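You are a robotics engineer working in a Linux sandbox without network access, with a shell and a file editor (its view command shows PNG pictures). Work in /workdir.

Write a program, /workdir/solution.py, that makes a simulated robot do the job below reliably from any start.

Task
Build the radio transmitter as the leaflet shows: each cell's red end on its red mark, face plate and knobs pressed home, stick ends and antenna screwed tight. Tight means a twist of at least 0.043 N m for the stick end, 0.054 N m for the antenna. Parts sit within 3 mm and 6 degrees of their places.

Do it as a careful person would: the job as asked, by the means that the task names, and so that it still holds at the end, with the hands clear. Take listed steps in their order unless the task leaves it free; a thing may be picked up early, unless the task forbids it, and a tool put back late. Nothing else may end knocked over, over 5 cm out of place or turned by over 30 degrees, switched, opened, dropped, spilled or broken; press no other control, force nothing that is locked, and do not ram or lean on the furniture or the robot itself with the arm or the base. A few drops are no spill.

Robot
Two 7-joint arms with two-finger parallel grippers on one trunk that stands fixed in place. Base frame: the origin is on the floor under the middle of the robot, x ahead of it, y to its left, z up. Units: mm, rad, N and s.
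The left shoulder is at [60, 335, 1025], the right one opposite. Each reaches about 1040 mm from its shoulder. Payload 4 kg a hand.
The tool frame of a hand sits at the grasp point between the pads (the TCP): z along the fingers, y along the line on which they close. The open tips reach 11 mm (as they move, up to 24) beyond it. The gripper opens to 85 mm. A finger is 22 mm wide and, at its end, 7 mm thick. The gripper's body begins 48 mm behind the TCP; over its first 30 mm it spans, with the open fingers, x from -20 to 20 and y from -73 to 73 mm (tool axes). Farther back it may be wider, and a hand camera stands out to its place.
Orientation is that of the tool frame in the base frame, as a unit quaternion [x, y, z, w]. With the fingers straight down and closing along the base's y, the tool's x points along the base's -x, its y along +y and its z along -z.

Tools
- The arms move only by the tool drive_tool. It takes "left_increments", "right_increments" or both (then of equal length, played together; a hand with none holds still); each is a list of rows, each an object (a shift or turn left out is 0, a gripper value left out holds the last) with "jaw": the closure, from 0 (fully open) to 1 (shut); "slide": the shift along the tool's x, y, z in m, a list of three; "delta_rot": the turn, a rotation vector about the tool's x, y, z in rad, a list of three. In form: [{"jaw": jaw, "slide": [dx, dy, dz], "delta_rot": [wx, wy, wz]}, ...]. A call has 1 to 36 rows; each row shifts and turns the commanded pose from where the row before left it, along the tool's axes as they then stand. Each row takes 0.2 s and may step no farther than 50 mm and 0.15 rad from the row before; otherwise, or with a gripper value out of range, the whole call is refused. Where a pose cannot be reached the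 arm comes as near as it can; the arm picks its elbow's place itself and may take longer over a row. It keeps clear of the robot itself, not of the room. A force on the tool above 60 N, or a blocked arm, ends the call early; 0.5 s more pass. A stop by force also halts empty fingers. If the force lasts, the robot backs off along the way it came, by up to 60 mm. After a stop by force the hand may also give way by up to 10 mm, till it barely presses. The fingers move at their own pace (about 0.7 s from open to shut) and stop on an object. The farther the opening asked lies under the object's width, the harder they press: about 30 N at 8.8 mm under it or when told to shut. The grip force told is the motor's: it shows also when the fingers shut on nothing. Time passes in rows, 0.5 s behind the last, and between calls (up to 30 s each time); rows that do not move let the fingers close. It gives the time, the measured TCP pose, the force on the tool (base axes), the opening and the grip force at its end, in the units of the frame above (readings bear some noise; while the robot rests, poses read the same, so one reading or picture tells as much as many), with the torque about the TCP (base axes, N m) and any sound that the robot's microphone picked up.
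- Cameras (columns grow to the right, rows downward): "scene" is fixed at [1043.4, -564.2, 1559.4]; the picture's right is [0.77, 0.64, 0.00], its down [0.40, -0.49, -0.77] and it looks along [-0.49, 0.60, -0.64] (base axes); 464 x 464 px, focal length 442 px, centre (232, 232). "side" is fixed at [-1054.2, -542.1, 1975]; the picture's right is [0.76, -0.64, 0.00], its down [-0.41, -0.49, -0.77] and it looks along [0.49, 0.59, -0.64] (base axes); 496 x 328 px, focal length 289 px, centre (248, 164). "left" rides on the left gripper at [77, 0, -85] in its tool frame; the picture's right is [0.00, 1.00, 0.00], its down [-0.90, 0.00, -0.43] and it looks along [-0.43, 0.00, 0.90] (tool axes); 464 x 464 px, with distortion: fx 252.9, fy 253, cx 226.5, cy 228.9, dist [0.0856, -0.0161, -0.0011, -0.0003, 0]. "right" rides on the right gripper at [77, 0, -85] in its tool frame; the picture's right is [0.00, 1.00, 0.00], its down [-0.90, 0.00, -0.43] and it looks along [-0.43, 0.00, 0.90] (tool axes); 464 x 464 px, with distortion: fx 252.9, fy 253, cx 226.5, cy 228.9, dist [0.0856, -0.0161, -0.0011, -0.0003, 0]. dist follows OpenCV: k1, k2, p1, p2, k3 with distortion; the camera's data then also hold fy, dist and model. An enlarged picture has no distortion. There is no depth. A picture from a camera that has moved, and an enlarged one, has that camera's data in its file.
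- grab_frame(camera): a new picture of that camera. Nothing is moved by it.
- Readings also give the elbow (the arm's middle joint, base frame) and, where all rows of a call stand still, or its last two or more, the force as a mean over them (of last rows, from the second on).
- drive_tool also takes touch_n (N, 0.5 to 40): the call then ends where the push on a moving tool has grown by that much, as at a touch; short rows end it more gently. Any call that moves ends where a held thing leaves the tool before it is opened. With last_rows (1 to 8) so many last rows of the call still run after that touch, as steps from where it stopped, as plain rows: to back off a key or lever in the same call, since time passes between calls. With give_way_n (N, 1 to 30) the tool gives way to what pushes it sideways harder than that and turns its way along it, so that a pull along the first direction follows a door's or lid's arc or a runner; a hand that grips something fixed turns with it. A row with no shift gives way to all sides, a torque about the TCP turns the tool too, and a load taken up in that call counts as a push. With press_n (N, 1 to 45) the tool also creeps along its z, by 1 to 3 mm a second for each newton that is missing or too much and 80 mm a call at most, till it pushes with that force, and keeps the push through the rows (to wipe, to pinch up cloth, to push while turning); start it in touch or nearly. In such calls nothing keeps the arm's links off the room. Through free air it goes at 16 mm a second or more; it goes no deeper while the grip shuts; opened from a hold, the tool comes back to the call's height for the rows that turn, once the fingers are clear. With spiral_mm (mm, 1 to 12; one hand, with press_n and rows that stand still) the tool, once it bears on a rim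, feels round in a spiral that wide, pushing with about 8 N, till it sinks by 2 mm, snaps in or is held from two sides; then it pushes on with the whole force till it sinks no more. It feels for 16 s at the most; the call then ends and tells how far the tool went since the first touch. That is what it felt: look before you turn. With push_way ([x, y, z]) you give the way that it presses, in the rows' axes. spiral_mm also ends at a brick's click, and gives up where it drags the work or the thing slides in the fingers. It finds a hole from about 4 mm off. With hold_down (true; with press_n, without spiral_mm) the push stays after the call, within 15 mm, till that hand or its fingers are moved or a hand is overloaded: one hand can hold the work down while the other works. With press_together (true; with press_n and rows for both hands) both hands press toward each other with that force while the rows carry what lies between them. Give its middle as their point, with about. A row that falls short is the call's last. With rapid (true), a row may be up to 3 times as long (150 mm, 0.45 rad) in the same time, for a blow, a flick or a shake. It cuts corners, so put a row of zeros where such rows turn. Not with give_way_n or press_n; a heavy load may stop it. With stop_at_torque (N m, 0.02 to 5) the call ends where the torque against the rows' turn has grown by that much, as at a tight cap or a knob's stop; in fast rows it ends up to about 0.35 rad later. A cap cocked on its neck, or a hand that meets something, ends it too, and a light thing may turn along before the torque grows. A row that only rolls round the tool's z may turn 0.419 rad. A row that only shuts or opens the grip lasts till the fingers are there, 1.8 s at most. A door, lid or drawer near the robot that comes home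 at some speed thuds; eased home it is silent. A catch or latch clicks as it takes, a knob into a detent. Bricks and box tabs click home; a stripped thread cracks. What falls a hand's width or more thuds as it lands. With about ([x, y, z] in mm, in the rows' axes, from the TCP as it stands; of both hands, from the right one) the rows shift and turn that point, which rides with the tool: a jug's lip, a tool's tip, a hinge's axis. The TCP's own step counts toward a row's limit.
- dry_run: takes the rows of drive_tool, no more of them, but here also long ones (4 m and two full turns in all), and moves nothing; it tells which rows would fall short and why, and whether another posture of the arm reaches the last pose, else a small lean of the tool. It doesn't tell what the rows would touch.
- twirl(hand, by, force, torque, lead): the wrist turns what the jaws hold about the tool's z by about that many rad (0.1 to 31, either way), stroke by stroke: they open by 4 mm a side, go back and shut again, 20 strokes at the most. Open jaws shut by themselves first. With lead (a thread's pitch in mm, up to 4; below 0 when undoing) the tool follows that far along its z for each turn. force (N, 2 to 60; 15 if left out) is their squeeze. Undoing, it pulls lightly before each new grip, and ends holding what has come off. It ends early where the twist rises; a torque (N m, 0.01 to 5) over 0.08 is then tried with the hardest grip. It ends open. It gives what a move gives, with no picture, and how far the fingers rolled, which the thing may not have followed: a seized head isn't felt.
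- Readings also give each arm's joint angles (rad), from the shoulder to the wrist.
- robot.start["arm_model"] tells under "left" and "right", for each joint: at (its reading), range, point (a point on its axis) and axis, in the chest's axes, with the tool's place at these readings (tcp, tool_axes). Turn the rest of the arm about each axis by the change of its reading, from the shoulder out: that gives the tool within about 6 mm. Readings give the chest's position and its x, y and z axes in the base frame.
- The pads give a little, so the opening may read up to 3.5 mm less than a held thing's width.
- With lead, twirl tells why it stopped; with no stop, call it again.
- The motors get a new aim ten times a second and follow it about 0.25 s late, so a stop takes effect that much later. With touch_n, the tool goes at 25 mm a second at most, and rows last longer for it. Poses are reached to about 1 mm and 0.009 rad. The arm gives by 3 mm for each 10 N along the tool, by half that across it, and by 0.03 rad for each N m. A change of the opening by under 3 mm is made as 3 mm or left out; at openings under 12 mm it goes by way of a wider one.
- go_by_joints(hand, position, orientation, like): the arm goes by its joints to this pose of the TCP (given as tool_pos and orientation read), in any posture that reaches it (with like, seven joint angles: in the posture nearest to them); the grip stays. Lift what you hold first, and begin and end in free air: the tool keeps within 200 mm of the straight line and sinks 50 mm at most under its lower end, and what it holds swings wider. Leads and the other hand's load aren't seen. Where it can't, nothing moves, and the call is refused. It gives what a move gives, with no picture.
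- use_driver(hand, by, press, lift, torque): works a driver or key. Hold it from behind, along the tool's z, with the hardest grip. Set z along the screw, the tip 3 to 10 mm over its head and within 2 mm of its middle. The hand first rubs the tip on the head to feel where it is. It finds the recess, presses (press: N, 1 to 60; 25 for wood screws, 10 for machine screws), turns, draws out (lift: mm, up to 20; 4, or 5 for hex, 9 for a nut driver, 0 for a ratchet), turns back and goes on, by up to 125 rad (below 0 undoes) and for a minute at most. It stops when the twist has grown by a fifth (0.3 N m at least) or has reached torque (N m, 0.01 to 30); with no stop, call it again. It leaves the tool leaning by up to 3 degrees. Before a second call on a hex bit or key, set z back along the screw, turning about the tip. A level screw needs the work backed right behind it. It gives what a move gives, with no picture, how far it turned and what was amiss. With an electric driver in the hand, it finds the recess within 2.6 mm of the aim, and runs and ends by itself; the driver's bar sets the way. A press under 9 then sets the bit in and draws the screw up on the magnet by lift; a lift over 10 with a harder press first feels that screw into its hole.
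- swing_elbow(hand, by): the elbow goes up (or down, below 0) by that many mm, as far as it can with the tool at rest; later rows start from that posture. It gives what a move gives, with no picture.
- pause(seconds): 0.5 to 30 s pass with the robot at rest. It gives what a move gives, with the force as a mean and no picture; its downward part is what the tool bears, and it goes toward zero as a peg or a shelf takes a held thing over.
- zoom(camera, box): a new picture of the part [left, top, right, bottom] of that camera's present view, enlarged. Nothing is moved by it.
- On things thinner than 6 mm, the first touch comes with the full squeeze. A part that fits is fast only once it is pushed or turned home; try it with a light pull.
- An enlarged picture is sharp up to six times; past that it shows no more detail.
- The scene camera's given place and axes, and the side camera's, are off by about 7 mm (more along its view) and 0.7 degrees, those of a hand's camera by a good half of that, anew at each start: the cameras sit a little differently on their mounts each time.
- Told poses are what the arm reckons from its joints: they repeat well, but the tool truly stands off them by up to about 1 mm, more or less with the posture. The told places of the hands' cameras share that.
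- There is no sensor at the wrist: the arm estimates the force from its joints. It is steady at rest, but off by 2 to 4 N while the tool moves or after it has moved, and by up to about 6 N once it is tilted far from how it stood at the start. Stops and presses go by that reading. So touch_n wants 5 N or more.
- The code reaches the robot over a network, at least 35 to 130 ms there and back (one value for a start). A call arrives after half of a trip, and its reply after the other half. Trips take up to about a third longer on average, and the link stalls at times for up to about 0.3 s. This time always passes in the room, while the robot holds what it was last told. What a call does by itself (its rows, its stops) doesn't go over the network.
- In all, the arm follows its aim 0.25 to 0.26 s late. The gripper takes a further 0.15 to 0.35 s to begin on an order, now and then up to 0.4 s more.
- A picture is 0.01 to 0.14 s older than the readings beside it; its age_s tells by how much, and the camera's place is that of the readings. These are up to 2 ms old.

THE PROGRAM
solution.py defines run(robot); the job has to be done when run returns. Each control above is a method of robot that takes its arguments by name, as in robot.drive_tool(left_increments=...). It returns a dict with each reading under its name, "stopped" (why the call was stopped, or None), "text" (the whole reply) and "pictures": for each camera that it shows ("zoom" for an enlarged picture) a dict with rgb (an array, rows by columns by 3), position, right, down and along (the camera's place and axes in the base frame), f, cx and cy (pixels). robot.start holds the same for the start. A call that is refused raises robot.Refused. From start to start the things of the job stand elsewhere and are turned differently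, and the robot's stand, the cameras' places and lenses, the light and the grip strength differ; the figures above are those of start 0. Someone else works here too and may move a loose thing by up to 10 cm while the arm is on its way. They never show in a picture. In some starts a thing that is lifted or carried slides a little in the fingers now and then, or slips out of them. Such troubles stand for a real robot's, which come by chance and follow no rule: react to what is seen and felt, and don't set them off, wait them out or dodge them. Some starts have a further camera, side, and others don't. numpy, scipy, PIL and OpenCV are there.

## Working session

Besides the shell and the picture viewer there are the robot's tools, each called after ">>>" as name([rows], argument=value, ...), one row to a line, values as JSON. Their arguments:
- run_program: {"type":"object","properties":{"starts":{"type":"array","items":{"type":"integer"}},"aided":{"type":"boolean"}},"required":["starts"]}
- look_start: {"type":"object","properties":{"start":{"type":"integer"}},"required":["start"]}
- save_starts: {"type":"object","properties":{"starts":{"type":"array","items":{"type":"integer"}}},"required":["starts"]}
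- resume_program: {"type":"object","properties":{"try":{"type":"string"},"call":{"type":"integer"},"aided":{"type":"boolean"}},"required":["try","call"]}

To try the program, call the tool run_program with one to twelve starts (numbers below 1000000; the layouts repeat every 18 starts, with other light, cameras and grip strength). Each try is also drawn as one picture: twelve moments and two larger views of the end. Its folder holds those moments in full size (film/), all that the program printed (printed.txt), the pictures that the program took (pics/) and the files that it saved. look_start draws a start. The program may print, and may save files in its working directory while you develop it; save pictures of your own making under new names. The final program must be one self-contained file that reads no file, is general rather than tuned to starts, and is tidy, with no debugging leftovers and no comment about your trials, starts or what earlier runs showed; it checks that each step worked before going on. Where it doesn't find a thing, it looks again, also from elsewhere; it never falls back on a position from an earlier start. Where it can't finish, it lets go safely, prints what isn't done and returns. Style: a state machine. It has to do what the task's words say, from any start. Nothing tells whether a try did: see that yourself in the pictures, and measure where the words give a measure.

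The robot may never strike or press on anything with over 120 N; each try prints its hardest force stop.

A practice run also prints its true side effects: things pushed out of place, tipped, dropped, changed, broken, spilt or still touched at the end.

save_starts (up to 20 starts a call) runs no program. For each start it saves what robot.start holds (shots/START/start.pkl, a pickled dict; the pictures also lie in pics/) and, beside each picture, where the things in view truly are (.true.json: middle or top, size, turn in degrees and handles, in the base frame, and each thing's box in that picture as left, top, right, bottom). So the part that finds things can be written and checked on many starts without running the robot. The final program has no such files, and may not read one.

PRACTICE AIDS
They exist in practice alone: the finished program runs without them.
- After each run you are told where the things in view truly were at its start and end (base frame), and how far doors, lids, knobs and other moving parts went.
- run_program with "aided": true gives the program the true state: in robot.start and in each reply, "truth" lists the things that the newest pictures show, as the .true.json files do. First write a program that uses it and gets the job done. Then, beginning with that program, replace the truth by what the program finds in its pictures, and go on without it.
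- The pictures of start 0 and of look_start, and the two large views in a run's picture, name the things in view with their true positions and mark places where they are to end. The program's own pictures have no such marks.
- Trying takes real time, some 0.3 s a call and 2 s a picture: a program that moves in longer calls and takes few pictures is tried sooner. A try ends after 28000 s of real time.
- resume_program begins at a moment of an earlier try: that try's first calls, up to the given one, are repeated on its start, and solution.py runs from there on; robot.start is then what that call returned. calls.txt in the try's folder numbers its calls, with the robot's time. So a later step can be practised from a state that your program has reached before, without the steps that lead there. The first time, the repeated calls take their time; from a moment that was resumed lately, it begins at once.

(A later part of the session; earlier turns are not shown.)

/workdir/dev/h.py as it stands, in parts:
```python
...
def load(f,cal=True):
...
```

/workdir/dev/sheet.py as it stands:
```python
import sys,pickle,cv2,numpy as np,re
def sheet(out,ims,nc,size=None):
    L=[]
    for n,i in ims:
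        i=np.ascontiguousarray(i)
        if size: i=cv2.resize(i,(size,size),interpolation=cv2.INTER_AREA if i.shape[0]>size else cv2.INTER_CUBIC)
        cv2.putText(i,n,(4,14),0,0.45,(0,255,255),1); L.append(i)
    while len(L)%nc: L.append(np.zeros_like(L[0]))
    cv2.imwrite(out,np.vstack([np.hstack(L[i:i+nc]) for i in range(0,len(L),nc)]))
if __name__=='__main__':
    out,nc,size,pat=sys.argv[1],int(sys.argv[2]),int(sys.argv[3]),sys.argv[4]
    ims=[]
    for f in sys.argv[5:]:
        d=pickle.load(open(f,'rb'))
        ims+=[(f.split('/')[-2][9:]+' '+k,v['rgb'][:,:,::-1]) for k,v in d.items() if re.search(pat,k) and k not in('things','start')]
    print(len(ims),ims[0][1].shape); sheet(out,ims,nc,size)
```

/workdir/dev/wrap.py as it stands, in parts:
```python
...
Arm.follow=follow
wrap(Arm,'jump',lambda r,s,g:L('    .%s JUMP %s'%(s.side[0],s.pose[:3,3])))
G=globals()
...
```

```bash
cd /workdir; sed -i "s/wrap(Arm,'jump',lambda r,s,g:/wrap(Arm,'jump',lambda r,s,*g:/" dev/wrap.py; cat > dev/brief.sh <<'E'
#!/bin/sh
# brief.sh RUN : condensed log
grep -v '^    \.' /workdir/runs/$1/log.txt | awk '/fit attempt/{n++; if(n>1) next} !/fit attempt/{if(n>1) print "   (+" n-1 " attempts)"; n=0} {print}' | cut -c1-${2:-170}
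E
chmod +x dev/brief.sh; for i in 1 2 3 4 5 6 7 8 9 10 11 12; do echo "== $i"; grep -E 'SETBACK|^END|mount|move ' runs/022_start$i/log.txt | cut -c1-150; done
```

```text
== 1
   mount left 4 [-5.8 -6.8  2.3] [-0.2 -0.1 -0.4] case [685.2  45.4 751.7] y0.0 t0.0 bal [101.8  98.   88.7]
   mount right 4 [2.1 4.5 6.5] [ 0.2  0.1 -0.6] case [684.9  46.1 752.1] y0.1 t0.0 bal [107.2 103.9  94.8]
   move radio module right w40 gap5.0 c3.3 seat=True lean 26>26 take[ 719.1 -203.6  786. ] put[714.5  37.6 790. ]
END t144 calls 73 real 342 cpu 15
== 2
   mount left 4 [-3.4 -0.1  3.1] [ 0.4 -0.1 -0.3] case [684.9  44.3 751.4] y-0.1 t0.0 bal [91.2 86.1 80. ]
   mount right 4 [-4.2  2.3 -2.7] [-0.  -0.   0.3] case [685.4  44.5 752. ] y-0.1 t0.0 bal [97.9 94.2 85.4]
   move radio module right w22 gap5.0 c1.9 seat=True lean 13>13 take[ 632.2 -185.3  785.9] put[710.6  44.4 789.8]
   move stick gimbal right w42 gap5.0 c8.8 seat=False lean 28>39 take[824.7 -84.  781.2] put[ 602.  -112.3  784. ]
   move stick gimbal left w42 gap5.0 c3.0 seat=True lean 13>13 take[601.4 -97.4 789.9] put[715.5  95.6 794.4]
END t212 calls 136 real 474 cpu 26
== 3
   mount left 4 [-2.5  3.2  6. ] [ 0.1 -0.1  0.1] case [685.2  42.7 752.6] y-0.1 t0.0 bal [84.8 85.  87.1]
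   mount right 4 [ 1.3 -1.3  4.7] [-0.3 -0.3  0. ] case [685.2  44.5 752.2] y-0.0 t0.0 bal [91.4 92.5 97.2]
   move radio module right w22 gap5.0 c1.9 seat=True lean 13>13 take[ 690.6 -195.4  786.6] put[710.7  43.6 790.5]
   move stick gimbal left w42 gap5.0 c9.7 seat=False lean 41>51 take[825.9  11.4 780.9] put[557.6 184.9 784.1]
   move stick gimbal left w42 gap5.0 c2.5 seat=True lean 0>0 take[561.  169.  788.1] put[714.9  91.5 791.9]
   move stick gimbal right w42 gap5.0 c2.7 seat=True lean 26>26 take[ 785.2 -126.1  789.3] put[715.9 -12.3 794.2]
   move cell left w18 gap5.0 c4.0 seat=True lean 0>0 take[ 570.3 -154.   783. ] put[664.3  84.4 792.9]
   move cell right w18 gap5.0 c3.1 seat=True lean 0>0 take[ 569.6 -216.1  783. ] put[666.    2.3 793.9]
   move display module right w53 gap5.0 c0.6 seat=True lean 13>13 take[ 697.  -116.6  787.8] put[618.  49. 792.]
   move face plate left w14 gap5.0 c0.3 seat=True lean 13>13 take[710.4 248.7 799.4] put[685.5  43.9 817.8]
END t408 calls 243 real 902 cpu 30
== 4
   mount left 4 [-2.1 -0.3 -7.4] [0.1 0.1 0.2] case [683.4  44.7 751.9] y-0.1 t0.0 bal [89.8 85.8 77.1]
   mount right 4 [ 1.9 -2.6 -0.2] [ 0.  -0.2 -0.2] case [684.2  44.3 751. ] y-0.1 t0.0 bal [98.1 92.  81.4]
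   move radio module right w22 gap5.0 c2.0 seat=True lean 13>13 take[ 654.4 -188.1  785.7] put[709.3  44.5 789.6]
   move stick gimbal left w42 gap5.0 c3.0 seat=True lean 0>0 take[ 573.6 -102.6  787.1] put[713.9  91.7 790.5]
   move stick gimbal right w42 gap5.0 c2.9 seat=True lean 26>26 take[ 756.4 -169.5  788.3] put[713.9 -11.7 793.5]
   move cell left w18 gap5.0 c4.0 seat=True lean 0>0 take[ 569.  -154.   782.1] put[662.9  85.  793.1]
   move cell right w18 gap5.0 c3.0 seat=True lean 0>0 take[ 568.7 -215.6  782.1] put[663.6   2.8 793.1]
   move display module right w53 gap5.0 c0.6 seat=True lean 13>13 take[ 653.7 -116.3  786.8] put[616.8  49.9 792. ]
   move face plate left w14 gap5.0 c0.3 seat=True lean 13>13 take[708.5 249.5 799.2] put[684.3  44.2 817. ]
END t377 calls 227 real 840 cpu 25
== 5
   mount left 4 [-0.1  3.2  0.6] [ 0.2 -0.1 -0.1] case [684.1  44.1 751.7] y-0.2 t0.0 bal [115.  114.9 111.9]
   mount right 4 [3.4 1.8 0.3] [-0.5 -0.   0.4] case [685.1  44.8 752.3] y-0.0 t0.0 bal [141.1 134.2 135. ]
   move radio module right w22 gap5.0 c2.0 seat=True lean 13>13 take[ 636.  -144.1  786.1] put[710.1  44.4 790.1]
  SETBACK the stick gimbal is not where it was
   move stick gimbal left w42 gap5.0 c2.5 seat=True lean 21>0 take[493.2  47.  780.9] put[714.9  91.7 792. ]
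   move antenna right w14 gap5.0 c3.3 seat=False lean 13>13 take[ 774.3 -228.1  799.3] put[558.5 -78.9 799.3]
   move stick gimbal right w42 gap5.0 c2.9 seat=True lean 26>26 take[ 797.9 -178.8  788.9] put[714.2 -10.7 792.9]
   move cell right w18 gap5.0 c8.9 seat=False lean 26>26 take[ 576.6 -154.1  784. ] put[ 606.  -107.7  784. ]
   move cell left w18 gap5.0 c3.4 seat=True lean 0>0 take[ 602.8 -102.4  782.6] put[664.1  85.1 793. ]
   move cell right w18 gap5.0 c3.0 seat=True lean 0>0 take[ 569.7 -215.9  782.6] put[664.7   4.3 793.4]
   move display module right w53 gap5.0 c0.6 seat=True lean 13>13 take[ 695.9 -148.9  787.3] put[617.2  50.  792.1]
   move face plate left w14 gap5.0 c0.3 seat=True lean 13>13 take[709.7 249.4 798.4] put[685.   44.9 818.3]
END t417 calls 267 real 959 cpu 36
== 6
   mount left 4 [-2.8 -1.4  1.6] [-0.2  0.1  0.3] case [685.   43.8 751.6] y-0.1 t0.0 bal [112.6 106.1  96.6]
   mount right 4 [-0.   4.3 -5.2] [ 0.2 -0.4 -0.3] case [683.5  45.7 750.3] y0.2 t0.0 bal [120.3 113.1 102.4]
   move radio module right w22 gap5.0 c1.8 seat=True lean 13>13 take[ 731.6 -212.7  785. ] put[709.8  44.8 789.1]
   move stick gimbal left w42 gap5.0 c3.0 seat=True lean 0>0 take[ 578.3 -104.2  786.6] put[713.2  92.9 790.5]
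   move stick gimbal right w42 gap5.0 c6.0 seat=True lean 19>39 take[ 823.9 -150.9  783.7] put[715.2 -16.  792.6]
  SETBACK the stick gimbal has slid too far in the fingers
   move stick gimbal right w42 gap5.0 c9.3 seat=False lean 20>39 take[ 824.8 -150.5  783.5] put[560.4 -95.6 787.6]
   move stick gimbal left w42 gap5.0 c2.2 seat=True lean 26>26 take[560.8 -74.7 787.8] put[713.9   8.  791.7]
  SETBACK the left arm stopped in row 4 (left hand): the held thing left the tool; the commanded pose is now the measured one
  SETBACK the stick gimbal is not where it was
   move stick gimbal left w42 gap5.0 c3.4 seat=True lean 14>26 take[713.3  -8.5 799.5] put[715.7   4.4 790.1]
END t376 calls 227 real 904 cpu 47
== 7
   mount left 4 [-1.5 -0.   4.2] [0.6 0.3 0.2] case [685.4  45.  752.4] y-0.1 t0.0 bal [95.  86.8 75. ]
   mount right 4 [-1.5  2.4 -1.2] [ 0.2  0.4 -0.3] case [685.9  44.4 752.7] y-0.1 t0.0 bal [93.5 84.7 72.9]
   move radio module right w40 gap5.0 c12.2 seat=False lean 26>26 take[ 831.6 -157.6  768.6] put[561.5 -73.9 780.7]
   move radio module right w40 gap5.0 c7.2 seat=True lean 51>39 take[ 561.1 -106.2  777. ] put[715.   31.3 790.4]
   move stick gimbal left w42 gap5.0 c2.6 seat=True lean 0>0 take[530.7  89.5 788.2] put[716.2  90.3 792.8]
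   move stick gimbal right w42 gap5.0 c3.1 seat=True lean 26>26 take[ 757.9 -168.2  789.4] put[715.6  -9.5 793.4]
   move cell left w18 gap5.0 c4.1 seat=True lean 0>0 take[ 570.8 -154.3  783.2] put[664.5  83.9 794.1]
   move cell right w18 gap5.0 c3.1 seat=True lean 0>0 take[ 570.4 -216.4  783.1] put[666.3   5.1 792.8]
   move display module right w25 gap5.0 c4.6 seat=False lean 26>26 take[ 712.2 -224.4  790.1] put[561.4 -89.6 790.2]
   move display module right w53 gap5.0 c0.6 seat=True lean 13>13 take[558.5 -82.1 787.9] put[618.6  50.  793.1]
   move face plate left w14 gap5.0 c0.3 seat=True lean 13>13 take[710.2 251.  798.4] put[686.2  44.5 818.7]
END t432 calls 253 real 955 cpu 34
== 8
   mount left 4 [1.  0.  6.2] [-0.2  0.2  0.1] case [685.5  45.  751.7] y0.1 t0.0 bal [90.6 86.6 74.7]
   mount right 4 [-2.3  3.3 17.5] [ 0.2  0.2 -0.1] case [685.3  45.1 751.8] y-0.0 t0.0 bal [101.   96.5  85.5]
   move radio module right w40 gap5.0 c3.0 seat=True lean 26>26 take[ 632.1 -226.9  785.9] put[714.8  36.8 789.9]
   move stick gimbal left w42 gap5.0 c9.7 seat=False lean 40>51 take[820.5 -12.6 781.4] put[557.5 214.1 783.4]
   move stick gimbal left w42 gap5.0 c2.5 seat=True lean 0>0 take[562.3 200.1 787.5] put[715.3  91.9 791.4]
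   move stick gimbal right w42 gap5.0 c2.9 seat=True lean 26>26 take[ 708.1 -204.3  788.6] put[715.9  -9.7 792.9]
END t283 calls 165 real 682 cpu 32
== 9
   mount left 4 [-3.7  0.2 -2.6] [ 0.5  0.5 -0. ] case [684.9  45.7 751.2] y-0.0 t0.0 bal [90.  79.7 68.5]
   mount right 4 [ 5.5 -1.5  7.6] [ 0.3 -0.  -0.4] case [685.4  44.7 752.2] y0.0 t0.0 bal [107.3  93.   78.9]
   move radio module right w22 gap5.0 c2.6 seat=True lean 13>13 take[ 662.8 -218.   785.9] put[710.7  45.2 789.8]
   move stick gimbal right w42 gap5.0 c9.8 seat=False lean 39>51 take[823.   25.3 779. ] put[ 572.1 -110.1  781.5]
   move stick gimbal left w42 gap5.0 c3.0 seat=True lean 0>0 take[572.7 -96.7 787.4] put[715.4  91.9 791.7]
   move stick gimbal right w42 gap5.0 c2.9 seat=True lean 26>26 take[ 744.  -159.3  788.5] put[715.5  -9.4 792.8]
   move cell left w18 gap5.0 c4.1 seat=True lean 0>0 take[ 570.4 -154.1  782.3] put[664.6  85.4 793.1]
   move cell right w18 gap5.0 c3.1 seat=True lean 0>0 take[ 569.9 -216.3  782.3] put[666.2   5.9 793.2]
   move display module right w53 gap5.0 c0.6 seat=True lean 13>13 take[ 697.2 -115.2  787.1] put[618.3  50.6 792.1]
   move face plate left w14 gap5.0 c0.3 seat=True lean 13>13 take[709.9 250.6 797.8] put[685.9  45.4 817.6]
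END t389 calls 252 real 889 cpu 34
== 10
   mount left 4 [2.7 4.4 8. ] [ 0.4 -0.4  0.1] case [684.9  43.3 752.4] y-0.0 t0.0 bal [123.8 116.6 100.8]
   mount right 4 [-0.5  0.6 -7.9] [ 0.1  0.1 -0.1] case [685.3  44.8 751.9] y0.0 t0.0 bal [122.1 114.   92.8]
   move radio module right w22 gap5.0 c1.8 seat=True lean 13>13 take[ 632.1 -122.9  786.2] put[710.6  44.  790.2]
   move stick gimbal left w42 gap5.0 c2.7 seat=True lean 0>0 take[558.1 -59.1 787.7] put[715.   91.9 791.2]
   move stick gimbal left w42 gap5.0 c8.1 seat=False lean 39>39 take[ 776.9 -132.2  784.5] put[558.5 221.5 784.4]
   move stick gimbal left w42 gap5.0 c2.0 seat=True lean 26>26 take[558.3 219.6 789. ] put[715.5   4.4 793.6]
   move cell left w18 gap5.0 c4.1 seat=True lean 0>0 take[ 570.4 -154.8  782.7] put[664.   84.6 794.1]
   move cell right w18 gap5.0 c3.0 seat=True lean 0>0 take[ 569.7 -215.6  782.7] put[664.1   3.3 793.1]
   move display module right w53 gap5.0 c1.4 seat=True lean 13>13 take[ 696.9 -115.   787.4] put[616.9  50.2 791.8]
   move face plate left w14 gap5.0 c0.3 seat=True lean 13>13 take[709.4 248.8 798.7] put[685.   45.  817.8]
END t392 calls 236 real 857 cpu 26
== 11
   mount left 4 [-3.8  2.2 -6.2] [ 0.3  0.4 -0.2] case [684.4  45.9 751.5] y0.0 t0.0 bal [87.  81.  92.3]
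   mount right 4 [0.3 0.8 5.6] [-0.3 -0.1  0.1] case [686.1  43.7 752. ] y-0.2 t0.0 bal [105.5  99.3 109. ]
   move radio module left w40 gap5.0 c5.2 seat=True lean 38>39 take[ 718.  -108.   783.9] put[714.6  56.6 787.6]
  SETBACK the radio module is not where it was
   move radio module right w40 gap5.0 c3.6 seat=True lean 26>26 take[ 717.9 -125.   786.1] put[714.6  36.5 789.9]
   move stick gimbal left w42 gap5.0 c7.5 seat=False lean 32>51 take[829.6  55.8 779.6] put[558.2 183.8 781.6]
  SETBACK the stick gimbal is not where it was
   move stick gimbal right w42 gap5.0 c3.1 seat=True lean 26>26 take[ 758.  -171.1  788.6] put[716.6  82.9 792.8]
  SETBACK the stick gimbal is not to be seen
  SETBACK the stick gimbal is not to be seen
  SETBACK the stick gimbal is not to be seen
  SETBACK the stick gimbal is not to be seen
END t752 calls 718 real 2035 cpu 270
== 12
   mount left 4 [  4.   -2.2 -11.2] [ 0.1 -0.   0.1] case [684.5 -55.9 751.6] y-0.1 t0.0 bal [96.1 91.7 85. ]
   mount right 4 [-1.7  1.5 -3.1] [-0.2 -0.  -0.1] case [685.5 -54.6 751.6] y0.0 t0.0 bal [110.8 102.4  95.8]
   move radio module right w22 gap5.0 c2.1 seat=True lean 26>26 take[ 706.3 -310.8  787.2] put[705.5 -55.3 791.1]
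   move stick gimbal right w42 gap5.0 c1.8 seat=True lean 26>26 take[525.1 -50.3 788.4] put[715.4 -16.2 792.9]
   move stick gimbal right w42 gap5.0 c2.5 seat=True lean 13>13 take[ 778.9 -262.3  789.8] put[ 715.  -106.   794.2]
   move cell right w18 gap5.0 c2.8 seat=True lean 0>0 take[ 570.3 -253.5  782.2] put[664.6 -14.8 791.9]
   move cell right w18 gap5.0 c2.8 seat=True lean 0>0 take[ 570.3 -315.8  782.2] put[665.1 -95.5 793.6]
  SETBACK the cell has slid too far in the fingers
   move cell right w18 gap5.0 c2.8 seat=True lean 0>0 take[ 570.8 -315.6  782.2] put[663.8 -94.6 793.2]
   move display module right w53 gap5.0 c0.4 seat=True lean 13>13 take[ 696.3 -252.5  787. ] put[617.2 -49.4 791.6]
  SETBACK there is no way to take hold of the cell
   move face plate left w14 gap5.0 c0.7 seat=True lean 13>13 take[710.5 150.6 798. ] put[685.6 -55.  817.3]
END t373 calls 228 real 811 cpu 25
```

```bash
cd /workdir; for i in 1 2 8; do echo "== $i"; awk '/^PICK/{s=""} {s=s"\n"$0} END{print s}' runs/022_start$i/log.txt | grep -vE '^\s+(File|return|try|r=f|~|\^|arm\.|self\.)|Traceback|^$' | awk '/fit attempt/{n++; if(n>1) next} !/fit attempt/{n=0} {print}' | cut -c1-220; done
```

```text
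== 1
PICK #59 t100 radio module
    .l n18 [450.9 380.  999.5] e[ 0.9  0.  -0.4] a0.3 F[ 0.5 -1.8 -0.6] w85.1  
    .r n15 [ 702.9 -193.3  827.6] e[0.7 0.5 1.1] a0.3 F[-0.9 -0.9  3.6] w85.1  
   fit pick radio module sup 1.00 d[-0.8  0.5  0.1] r[ 0.  -0.   0.2] TRUE d[-0.5  0.8  0.5] y-30 t0
    .r n4 [ 718.8 -203.4  813.6] e[ 0.4 -0.3 -0.5] a0.1 F[ 1.  -0.3  2.3] w50.2  
    .r n7 [ 718.3 -202.6  786.1] e[-0.1  0.5  0. ] a0.1 F[ 1.2 -0.3  2. ] w50.2 touch=7 
    .r n1 [ 718.3 -203.   786.4] e[-0.  -0.1  0.3] a0.1 F[1.2 0.  2. ] w39.9  
    .r n3 [ 718.7 -204.   814.2] e[ 0.3 -0.9  0.1] a0.2 F[-0.1 -1.5  3.1] w39.9  
CARRY #66 t116 radio module
    .r n24 [715.6  37.8 819. ] e[1.1 0.3 0.7] a0.2 F[-0.2  0.3  0.7] w39.9  
   fit attempt radio module sup 0.99 d[0.  0.1 0.3] r[-1.5 -0.1 -0. ] TRUE d[-0.5  0.3  0.5] y90 t0
   fit locate_case case sup 0.87 d[-1.2 -0.1 -0.2] r[-0.1 -0.   0.1] 
    .r n1 [712.6  37.2 816.3] e[-0.7  0.5 -1.3] a0.2 F[-0.2  0.6 -2.5] w39.9  
INSERT #69 t122 radio module
    .r n2 [713.3  36.5 802.6] e[-0.  -0.2 -1. ] a0.2 F[ 0.9  0.2 -0.3] w39.9  
    .r n9 [714.2  36.7 797.5] e[ 0.9 -0.   6.4] a0.3 F[ 2.3 -1.2 -0.3] w39.9 touch=6 stopped in row 8 (right hand): the force on the tool changed by as muc
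    .r n5 [713.1  34.2 790.4] e[-1.1 -2.5 -7.1] a0.8 F[6.6 9.3 5.3] w39.9 press=12 spira=4 the right tool went since the first touch: [-0.7, -3.0, 0.1]
TypeError: <lambda>() takes 3 positional arguments but 4 were given
END t144 calls 73 real 342 cpu 15
== 2
PICK #122 t186 stick gimbal
    .r n10 [ 448.9 -379.9  999.5] e[-1.1  0.1 -0.3] a0.2 F[-0.3  0.1  0.5] w84.8  
    .l n15 [601.1 -87.5 832.7] e[-0.3 -0.  -1.1] a0.3 F[-2.2 -1.8 -1.6] w85.2  
   fit pick stick gimbal sup 0.99 d[ 0.1 -0.1  0. ] r[-0.1  0.   0. ] TRUE d[ 0.5 -0.7 -0.4] y180 t0
    .l n4 [602.2 -97.5 842.1] e[ 0.7  0.1 -0.2] a0.3 F[-2.4 -1.5 -2. ] w52.4  
    .l n14 [601.5 -98.1 790.8] e[ 0.  -0.5  0.9] a0.3 F[-0.7 -0.8  0.9] w52.4 touch=7 
    .l n1 [601.7 -97.8 790.7] e[ 0.2 -0.   0.4] a0.3 F[ 0.  -1.6  0.8] w42.0  
    .l n5 [601.8 -97.5 843. ] e[0.3 0.1 0.7] a0.2 F[-1.8 -0.4 -1.9] w42.0  
CARRY #129 t202 stick gimbal
    .l n8 [716.   96.  846.1] e[ 0.5  0.6 -0.6] a0.2 F[-4.7 -0.1 -2.4] w42.0  
   fit attempt stick gimbal sup 0.91 d[-0.   1.1 -0.4] r[-0.1 -0.1 -0.2] TRUE d[ 0.1 -0.8 -1.1] y180 t0
   fit locate_case case sup 0.87 d[ 0.2  0.1 -0. ] r[0.  0.  0.5] 
    .l n1 [714.9  94.1 845.9] e[-0.3 -0.4 -0.8] a0.1 F[-3.7  0.4 -1.4] w42.0  
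INSERT #132 t205 stick gimbal
    .l n5 [715.1  94.1 809. ] e[-0.1 -0.4 -0.6] a0.1 F[-1.5 -0.6 -0.8] w42.0  
    .l n10 [715.5  94.8 804.4] e[0.3 0.3 9.8] a0.2 F[-5.  -0.7 -1. ] w42.0 touch=6 stopped in row 8 (left hand): the force on the tool changed by as much
    .l n5 [716.2  94.5 794.5] e[ 0.7 -0.3 -9.9] a0.0 F[-3.3  0.1 -1.8] w42.0 press=12 spira=4 the left tool went since the first touch: [0.4, -0.2, -9.7] | stopped in row 5 (left hand): it sank and bears again, or is hel
TypeError: <lambda>() takes 3 positional arguments but 4 were given
END t212 calls 136 real 474 cpu 26
== 8
PICK #151 t237 stick gimbal
    .r n24 [ 702.8 -185.2  828.3] e[-0.5  0.3 -0.9] a0.3 F[ 2.7  0.7 -1.4] w85.0  
   fit pick stick gimbal sup 0.99 d[-0.5  0.4 -0.2] r[-0.  -0.1  0.1] TRUE d[-0.4  0.2 -0.5] y-76 t0
    .r n4 [ 707.3 -204.   843.1] e[-0.3 -0.   0.3] a0.2 F[ 1.8 -1.5 -2. ] w52.3  
    .r n14 [ 707.5 -203.3  787.9] e[-0.1  0.7 -0.5] a0.1 F[ 1.1 -0.8 -1.1] w52.3 touch=7 
    .r n1 [ 707.5 -203.3  788.8] e[-0.1  0.4  0.6] a0.1 F[0.5 0.1 1. ] w42.1  
    .r n5 [ 707.6 -204.6  843.2] e[-0.  -0.6  0.4] a0.2 F[ 0.   1.3 -4.3] w42.1  
CARRY #157 t252 stick gimbal
    .r n31 [716.2  -9.7 846.6] e[ 0.3  0.6 -0.7] a0.1 F[ 1.  -2.3 -1.8] w42.1  
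   fit attempt stick gimbal sup 0.96 d[-0.  -0.   0.2] r[ 0.8 -0.  -0.2] TRUE d[ 0.4  0.3 -0.6] y90 t0
   fit locate_case case sup 0.80 d[-0.1  0.5 -0.3] r[ 0. -0.  0.] 
    .r n1 [716.4  -9.8 846.8] e[ 0.5  0.  -0.2] a0.3 F[ 1.9 -2.6 -1.8] w42.1  
INSERT #160 t260 stick gimbal
    .r n6 [716.  -10.7 806.6] e[ 0.1 -0.9 -0.3] a0.3 F[ 2.2 -0.3 -1.5] w42.1  
    .r n1 [716.  -10.1 806.6] e[ 0.1 -0.3 -0.3] a0.5 F[ 1.7 -0.8 -1.6] w42.1  
    .r n10 [715.9  -9.7 802.2] e[-0.   0.1 10.3] a0.1 F[ 0.2 -0.9 -1. ] w42.1 touch=6 stopped in row 7 (right hand): the force on the tool changed by as muc
    .r n5 [716.5 -11.  792.7] e[ 0.6 -1.3 -9.5] a1.3 F[-6.8  1.7  7.7] w42.1 press=12 spira=4 the right tool went since the first touch: [0.1, -1.4, -0.1]
TypeError: <lambda>() takes 3 positional arguments but 4 were given
END t283 calls 165 real 682 cpu 32
```

```bash
cd /workdir; awk '/^INSPECT/{k++} k>=3' runs/022_start6/log.txt | grep -vE '^\s+(File|return|try|r=f|~|\^|arm\.|self\.)|Traceback|^$' | awk '/fit attempt/{n++; if(n>1) next} !/fit attempt/{n=0} {print}' | awk '/^SURVEY/{p=1} /^CHOOSE/{p=0} !p' | cut -c1-200
```

```text
INSPECT #109 t176 stick gimbal
    .l n18 [449.  379.2 999.4] e[-1.2 -1.  -0.4] a0.2 F[ 1.8  0.1 -0.2] w84.9  
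    .r n13 [ 798.2 -202.4  879.2] e[ 0.3  0.7 -1.5] a0.2 F[-0.4 -0.2 -2.1] w85.2  
    .r n8 [ 783.  -159.2  885.9] e[ 0.1  0.1 -0.6] a0.2 F[-0.5  1.7 -1.2] w85.2  
   ways stick gimbal 2 0.48 [ 833.  -150.5  769.2] y7.1 t85.6 TRUE d[-2.   1.5 -2.8] y2 t18
   ways stick gimbal 2 0.99 [ 832.9 -150.5  769.4] y92.0 t19.3 TRUE d[-2.1  1.5 -2.6] y2 t18
PLAN #114 t186 stick gimbal
   move stick gimbal right w42 gap5.0 c6.0 seat=True lean 19>39 take[ 823.9 -150.9  783.7] put[715.2 -16.  792.6]
PICK #114 t186 stick gimbal
    .r n9 [ 809.5 -151.2  829.3] e[0.4 0.2 0.2] a0.3 F[ 0.3  0.5 -1. ] w85.2  
   fit pick stick gimbal sup 0.99 d[ 0.3 -0.2  0.1] r[-0.   0.  -0.1] TRUE d[-1.9  1.3 -2.6] y2 t18
    .r n4 [ 823.9 -151.6  833.5] e[-0.3 -0.6 -0.3] a0.2 F[-0.5  0.1  0.2] w52.4  
    .r n13 [ 823.7 -152.1  783.4] e[-0.5 -1.1 -0.4] a0.3 F[ 0.9 -0.3 -1.1] w52.4 touch=7 
    .r n1 [ 823.2 -151.9  784.3] e[-0.8 -0.5  0.7] a0.2 F[ 0.3  0.2 -1.3] w41.9  
    .r n5 [ 824.1 -150.7  834. ] e[-0.1  0.3  0.2] a0.3 F[ 0.4  1.8 -0.6] w41.9  
CARRY #120 t199 stick gimbal
    .r n19 [714.9 -17.8 846.4] e[-0.3 -0.7 -0.3] a0.2 F[-1.2 -0.5 -1.5] w41.9  
   fit attempt stick gimbal sup 0.86 d[ 0.   0.3 -0.1] r[1.  0.3 0. ] TRUE d[-1.9  1.5 -3.2] y90 t1
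   fit locate_case case sup 0.68 d[-1.6  2.6 -1.2] r[0.  0.  0.4] 
  SETBACK the stick gimbal has slid too far in the fingers
RECOVER #122 t204 stick gimbal
    .r n1 [714.9 -17.6 846.6] e[-0.2 -0.2  0. ] a0.1 F[-0.9 -0.7 -1.4] w41.9  
    .r n19 [ 825.  -150.3  836.1] e[0.8 0.7 2.3] a0.7 F[0.3 1.6 2.5] w41.9  
    .r n11 [ 823.4 -150.2  792.4] e[-0.8  0.8 -1.4] a0.1 F[ 1.6  1.2 -1.2] w41.9 touch=7 
    .r n7 [ 823.7 -150.5  784.2] e[-0.5  0.5  1.4] a0.2 F[-0.1  1.7  1.4] w41.9 touch=5 
    .r n1 [ 823.7 -150.5  782.4] e[-0.3  0.3 -1. ] a0.1 F[ 0.9  1.9 -0.8] w52.1  
    .r n4 [ 823.8 -151.8  832.5] e[-0.1 -1.1 -1.1] a0.1 F[-0.7  0.7 -1.3] w52.1  
CHOOSE #128 t217 stick gimbal
INSPECT #128 t217 stick gimbal
    .r n7 [ 790.6 -170.2  897.4] e[ 0.2  0.7 -0.7] a0.3 F[ 0.   1.5 -0.7] w84.9  
    .r n10 [ 769.  -140.6  890.2] e[0.1 0.  0.1] a0.1 F[-0.2  0.4 -1.4] w84.9  
   ways stick gimbal 2 0.98 [ 834.  -150.2  769.3] y92.0 t18.6 TRUE d[-2.   1.8 -2.7] y2 t18
PLAN #132 t224 stick gimbal
   move stick gimbal right w42 gap5.0 c9.3 seat=False lean 20>39 take[ 824.8 -150.5  783.5] put[560.4 -95.6 787.6]
PICK #132 t224 stick gimbal
    .r n6 [ 809.4 -150.5  828.3] e[-0.1  0.4 -0.9] a0.2 F[ 0.5  0.6 -0.8] w84.9  
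   fit pick stick gimbal sup 0.98 d[-0.1 -0.1  0.1] r[ 0.   0.1 -0. ] TRUE d[-2.2  1.6 -2.6] y2 t18
    .r n4 [ 823.9 -150.8  833.3] e[-0.8 -0.2 -0.6] a0.2 F[ 1.4  1.7 -0.9] w52.1  
    .r n13 [ 824.7 -151.2  783.7] e[-0.  -0.6  0.1] a0.2 F[ 0.1  0.7 -0.4] w52.1 touch=7 
    .r n1 [ 824.9 -151.4  784.1] e[ 0.2 -0.6  0.4] a0.1 F[ 0.3  0.6 -0.2] w41.9  
    .r n5 [ 824.4 -149.9  834.5] e[-0.3  0.7  0.6] a0.3 F[ 1.4  1.1 -1.6] w41.9  
CARRY #138 t235 stick gimbal
    .r n19 [559.9 -94.  840.8] e[-0.5  1.6 -0.8] a0.1 F[ 0.2 -1.3 -0.9] w41.9  
   fit attempt stick gimbal sup 0.87 d[-0.   0.6 -0.4] r[ 0.9  0.2 -0. ] TRUE d[-1.4  0.8 -2.4] y90 t1
    .r n1 [560.6 -95.7 842. ] e[0.2 0.5 0.2] a0.2 F[-0.9 -0.9 -1.5] w41.9  
SET_DOWN #141 t241 stick gimbal
    .r n11 [561.2 -95.5 798.9] e[0.8 0.7 0.2] a0.2 F[-1.1  0.4 -1.8] w41.9 touch=7 
    .r n8 [561.1 -96.  787.7] e[ 0.7  0.2 -0. ] a0.2 F[-0.1 -0.5 -2.1] w41.9 touch=5 
    .r n1 [561.1 -96.  787.6] e[ 0.4  0.1 -0.1] a0.1 F[ 0.3 -0.8 -2.6] w52.1  
    .r n4 [560.6 -96.3 841.1] e[-0.3 -0.2  0.4] a0.2 F[ 0.2 -0.8 -2.9] w52.1  
INSPECT #145 t248 stick gimbal
    .r n4 [560.3 -96.5 940.5] e[-0.5 -0.3 -0.5] a0.2 F[-0.6 -0.5 -0.7] w84.9  
    .r JUMP [ 539.3 -104.4  941.3]
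    .r n1 [ 538.8 -103.7  909.6] e[ 0.   0.7 -0.5] a0.2 F[ 0.1  0.5 -1.4] w84.9  
    .r n10 [ 561.1 -143.4  899.9] e[-0.   0.3  0.6] a0.3 F[-0.9  1.  -2.4] w84.9  
   ways stick gimbal 2 1.13 [560.8 -82.8 776.9] y-180.0 t0.1 TRUE d[-2.2  0.2 -1.1] y90 t0
PLAN #151 t257 stick gimbal
   move stick gimbal left w42 gap5.0 c2.2 seat=True lean 26>26 take[560.8 -74.7 787.8] put[713.9   8.  791.7]
PICK #151 t257 stick gimbal
    .r n10 [ 449.9 -380.5  999.8] e[-0.3 -0.7  0. ] a0.2 F[0.7 1.3 0.9] w84.9  
    .l n14 [561.1 -56.  828.1] e[ 0.3 -0.8 -0.2] a0.2 F[-0.8 -0.8  0.3] w84.9  
   fit pick stick gimbal sup 1.00 d[ 2.1 -1.4  0.2] r[-0.  -0.  -0.2] TRUE d[-0.1 -1.2 -0.9] y90 t0
    .l n4 [562.6 -76.3 842.1] e[-0.3 -0.2 -0.3] a0.3 F[ 0.1 -1.7 -1. ] w52.1  
    .l n14 [562.3 -75.3 787.7] e[-0.6  0.8 -0.3] a0.2 F[-0.1 -1.3  1.4] w52.1 touch=7 
    .l n1 [563.1 -75.8 787.8] e[ 0.5 -0.  -0.1] a0.2 F[ 0.4 -0.3  1.3] w41.9  
    .l n5 [563.  -75.5 842.7] e[0.1 0.6 0.3] a0.5 F[ 0.2 -3.2 -1.3] w41.9  
CARRY #158 t272 stick gimbal
    .l n7 [714.6   8.4 846. ] e[ 0.7  0.1 -0.1] a0.2 F[-0.1  0.   0.7] w41.9  
   fit attempt stick gimbal sup 0.84 d[0.1 0.2 0.7] r[ 0.1  0.1 -0.2] TRUE d[-0.1 -1.1 -0.8] y90 t0
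   fit locate_case case sup 0.72 d[ 2.  -2.3  1.1] r[-0.   0.  -0.3] 
    .l n1 [715.7   5.4 847.2] e[ 0.1 -0.3 -0.1] a0.4 F[0.3 0.  0.1] w41.9  
INSERT #161 t275 stick gimbal
    .l n6 [716.5   5.9 805.8] e[ 0.9  0.2 -0.1] a0.4 F[ 1.  -0.1  0.9] w41.9  
    .l n1 [715.1   5.6 806.3] e[-0.5 -0.1  0.4] a0.5 F[ 1.1  0.9 -0.1] w41.9  
    .l n1 [714.8   5.1 805.9] e[-0.8 -0.6 -0. ] a0.4 F[ 0.5 -1.4 -0.6] w41.9  
    .l n10 [715.2   5.8 792.1] e[-0.4  0.1  1.2] a0.2 F[-0.6 -0.7  2.9] w41.9 touch=6 
    .l n1 [715.8   6.  790.7] e[ 0.3  0.2 -0.7] a0.2 F[-0.1 -2.3  0.7] w48.0  
    .l n4 [715.2   5.2 848.5] e[-0.4 -0.7  1. ] a0.2 F[-0.5 -0.6 -0.2] w42.5  stopped in row 4 (left hand): the held thing left the tool; the commanded pose is now the measured one
  SETBACK the left arm stopped in row 4 (left hand): the held thing left the tool; the commanded pose is now the measured one
RECOVER #167 t285 stick gimbal
CHOOSE #167 t285 stick gimbal
INSPECT #167 t285 stick gimbal
    .l n7 [687.7  21.8 923.4] e[-0.2  0.1 -1.1] a0.2 F[ 0.2 -2.2  0.6] w84.9  
    .l n10 [712.6  61.5 914. ] e[ 0.5 -0.1 -0.4] a0.3 F[ 0.  -2.2  0.3] w84.9  
   ways stick gimbal 2 0.41 [714.4  -1.3 782.1] y179.7 t0.0 TRUE d[ -0.6  13.7 -10.9] y90 t11
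   ways stick gimbal 2 0.43 [715.1 -15.9 791.7] y41.2 t80.2 TRUE d[ 0.1 -0.9 -1.3] y90 t11
  SETBACK the stick gimbal is not where it was
RECOVER #171 t291 stick gimbal
CHOOSE #171 t291 stick gimbal
CHOOSE #209 t328 stick gimbal
INSPECT #209 t328 stick gimbal
    .r n5 [667.3 -47.2 919.1] e[-0.2 -0.5  0.5] a0.3 F[-0.7  0.5 -0.8] w84.9  
    .r n10 [651.7 -15.7 916.4] e[-0.1 -0.1  0.3] a0.1 F[ 1.4  1.5 -0.6] w84.9  
   ways stick gimbal 2 0.87 [713.  -14.1 792.5] y-123.8 t162.7 TRUE d[-2.   0.9 -0.5] y90 t11
   ways stick gimbal 2 0.99 [713.3 -13.6 790.2] y-0.0 t11.6 TRUE d[-1.7  1.4 -2.8] y90 t11
PLAN #213 t335 stick gimbal
   move stick gimbal left w42 gap5.0 c3.4 seat=True lean 14>26 take[713.3  -8.5 799.5] put[715.7   4.4 790.1]
PICK #213 t335 stick gimbal
    .r n13 [ 450.  -379.8  999.3] e[-0.2 -0.  -0.5] a0.5 F[ 0.5 -0.2  0.1] w84.9  
    .l n14 [713.3   1.8 842.8] e[-0.3 -0.7 -0.4] a0.3 F[ 0.5 -2.4  0. ] w84.9  
   fit pick stick gimbal sup 0.99 d[ 2.2 -1.3  0.4] r[ 0.  -0.1 -0.3] TRUE d[ 0.5  0.1 -2.5] y90 t11
    .l n4 [715.4  -8.9 854.8] e[-0.2  0.9 -0.5] a0.4 F[ 1.8 -0.2 -0.7] w52.1  
    .l n14 [716.1  -9.9 801.3] e[ 0.5 -0.1  1.4] a0.3 F[-0.1 -0.7  2.9] w52.1 touch=7 
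    .l n1 [716.1 -10.3 800.4] e[ 0.3 -0.4 -0.1] a0.2 F[0.3 2.4 1.9] w41.9  
    .l n5 [715.7 -10.2 854.9] e[ 0.1 -0.4 -0.4] a0.2 F[-0.1 -0.3  0.2] w41.9  
CARRY #220 t352 stick gimbal
    .l n4 [715.8   4.7 847. ] e[ 0.1  0.7 -0.2] a0.3 F[ 0.5 -2.6  0.5] w41.9  
   fit attempt stick gimbal sup 0.88 d[ 0.  -0.2  1.4] r[-0.4  0.   0.1] TRUE d[ 0.2 -0.5 -1.3] y90 t1
   fit locate_case case sup 0.22 d[-1.2 -0.5 -0.8] r[-0.   0.  -0.3] 
    .l n1 [715.7   4.2 847.2] e[-0.  -0.1 -0. ] a0.3 F[ 0.2 -0.5  1.2] w41.9  
INSERT #223 t355 stick gimbal
    .l n6 [715.6   4.6 804.9] e[-0.1  0.3  1.5] a0.3 F[ 2.2 -1.7  3.1] w41.9  
    .l n9 [715.3   4.6 804.9] e[-0.4  0.3 14. ] a0.3 F[ 0.9 -2.3  1.7] w41.9 touch=6 stopped in row 5 (left hand): the force on the tool changed by as much
    .l n5 [712.4   1.7 804.9] e[-2.9 -2.9  0. ] a1.3 F[7.2 1.6 8. ] w41.9 press=12 spira=4 the left tool went since the first touch: [-3.4, -2.7, 0.2]
TypeError: <lambda>() takes 3 positional arguments but 4 were given
END t376 calls 227 real 904 cpu 47
```

```bash
cd /workdir; sed -n '164,168p' runs/022_start6/calls.txt | cut -c1-400; cat > dev/rep.py <<'E'
import sys,pickle,glob
f=open(glob.glob('/workdir/runs/'+sys.argv[1])[0]+'/rec.pkl','rb'); pickle.load(f); lo,hi=int(sys.argv[2]),int(sys.argv[3])
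for n in range(1,hi+1):
    name,r=pickle.load(f)
    if n>=lo: print(n,name,r if isinstance(r,str) else ' | '.join(l for l in r['text'].split('\n') if not any(k in l for k in sys.argv[4:]+['chest','elbow'])))
E
python dev/rep.py 022_start6 164 167 right_ joint; ls runs/022_start6/film
```

```text
164 278.6 s drive_tool
165 281.2 s drive_tool
166 283.3 s drive_tool
167 284.7 s drive_tool
168 288.4 s drive_tool
164 drive_tool time: 278.6 | left_tool_pos: [714.8, 5.1, 805.9] | left_orientation: [0.691, -0.688, 0.157, 0.159] | left_ft_force: [0.5, -1.4, -0.6] | left_moment: [0.21, 0.07, -0.16] | left_width: 41.9 | left_grasp_force: 27.9
165 drive_tool time: 281.2 | left_tool_pos: [715.2, 5.8, 792.1] | left_orientation: [0.69, -0.688, 0.159, 0.155] | left_ft_force: [-0.6, -0.7, 2.9] | left_moment: [0.16, 0.07, 0.03] | left_width: 41.9 | left_grasp_force: 27.1
166 drive_tool time: 283.3 | left_tool_pos: [715.8, 6.0, 790.7] | left_orientation: [0.691, -0.688, 0.159, 0.155] | left_ft_force: [-0.1, -2.3, 0.7] | left_mean force: [0.24, -1.82, 1.35] | left_moment: [0.42, 0.22, -0.18] | left_width: 48.0 | left_grasp_force: 17.8
167 drive_tool time: 284.7 | left_tool_pos: [715.2, 5.2, 848.5] | left_orientation: [0.69, -0.688, 0.161, 0.156] | left_ft_force: [-0.5, -0.6, -0.2] | left_moment: [0.03, -0.16, 0.01] | left_width: 42.5 | left_grasp_force: 0.1 | stopped in row 4 (left hand): the held thing left the tool; the commanded pose is now the measured one
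00_0s.png
01_20s.png
02_50s.png
03_76s.png
04_94s.png
05_123s.png
06_145s.png
07_186s.png
08_221s.png
09_263s.png
10_329s.png
11_376s.png
```

```bash
cd /workdir; python dev/replay.py 022_start6 'locate_case|attempt|ways' 160 171
```

```text
carry: the stick gimbal has slid too far in the fingers
insert: the left arm stopped in row 4 (left hand): the held thing left the tool; the commanded pose is now the measured one
inspect: the stick gimbal is not where it was
diverged at 172: drive_tool vs drive_tool
4
```

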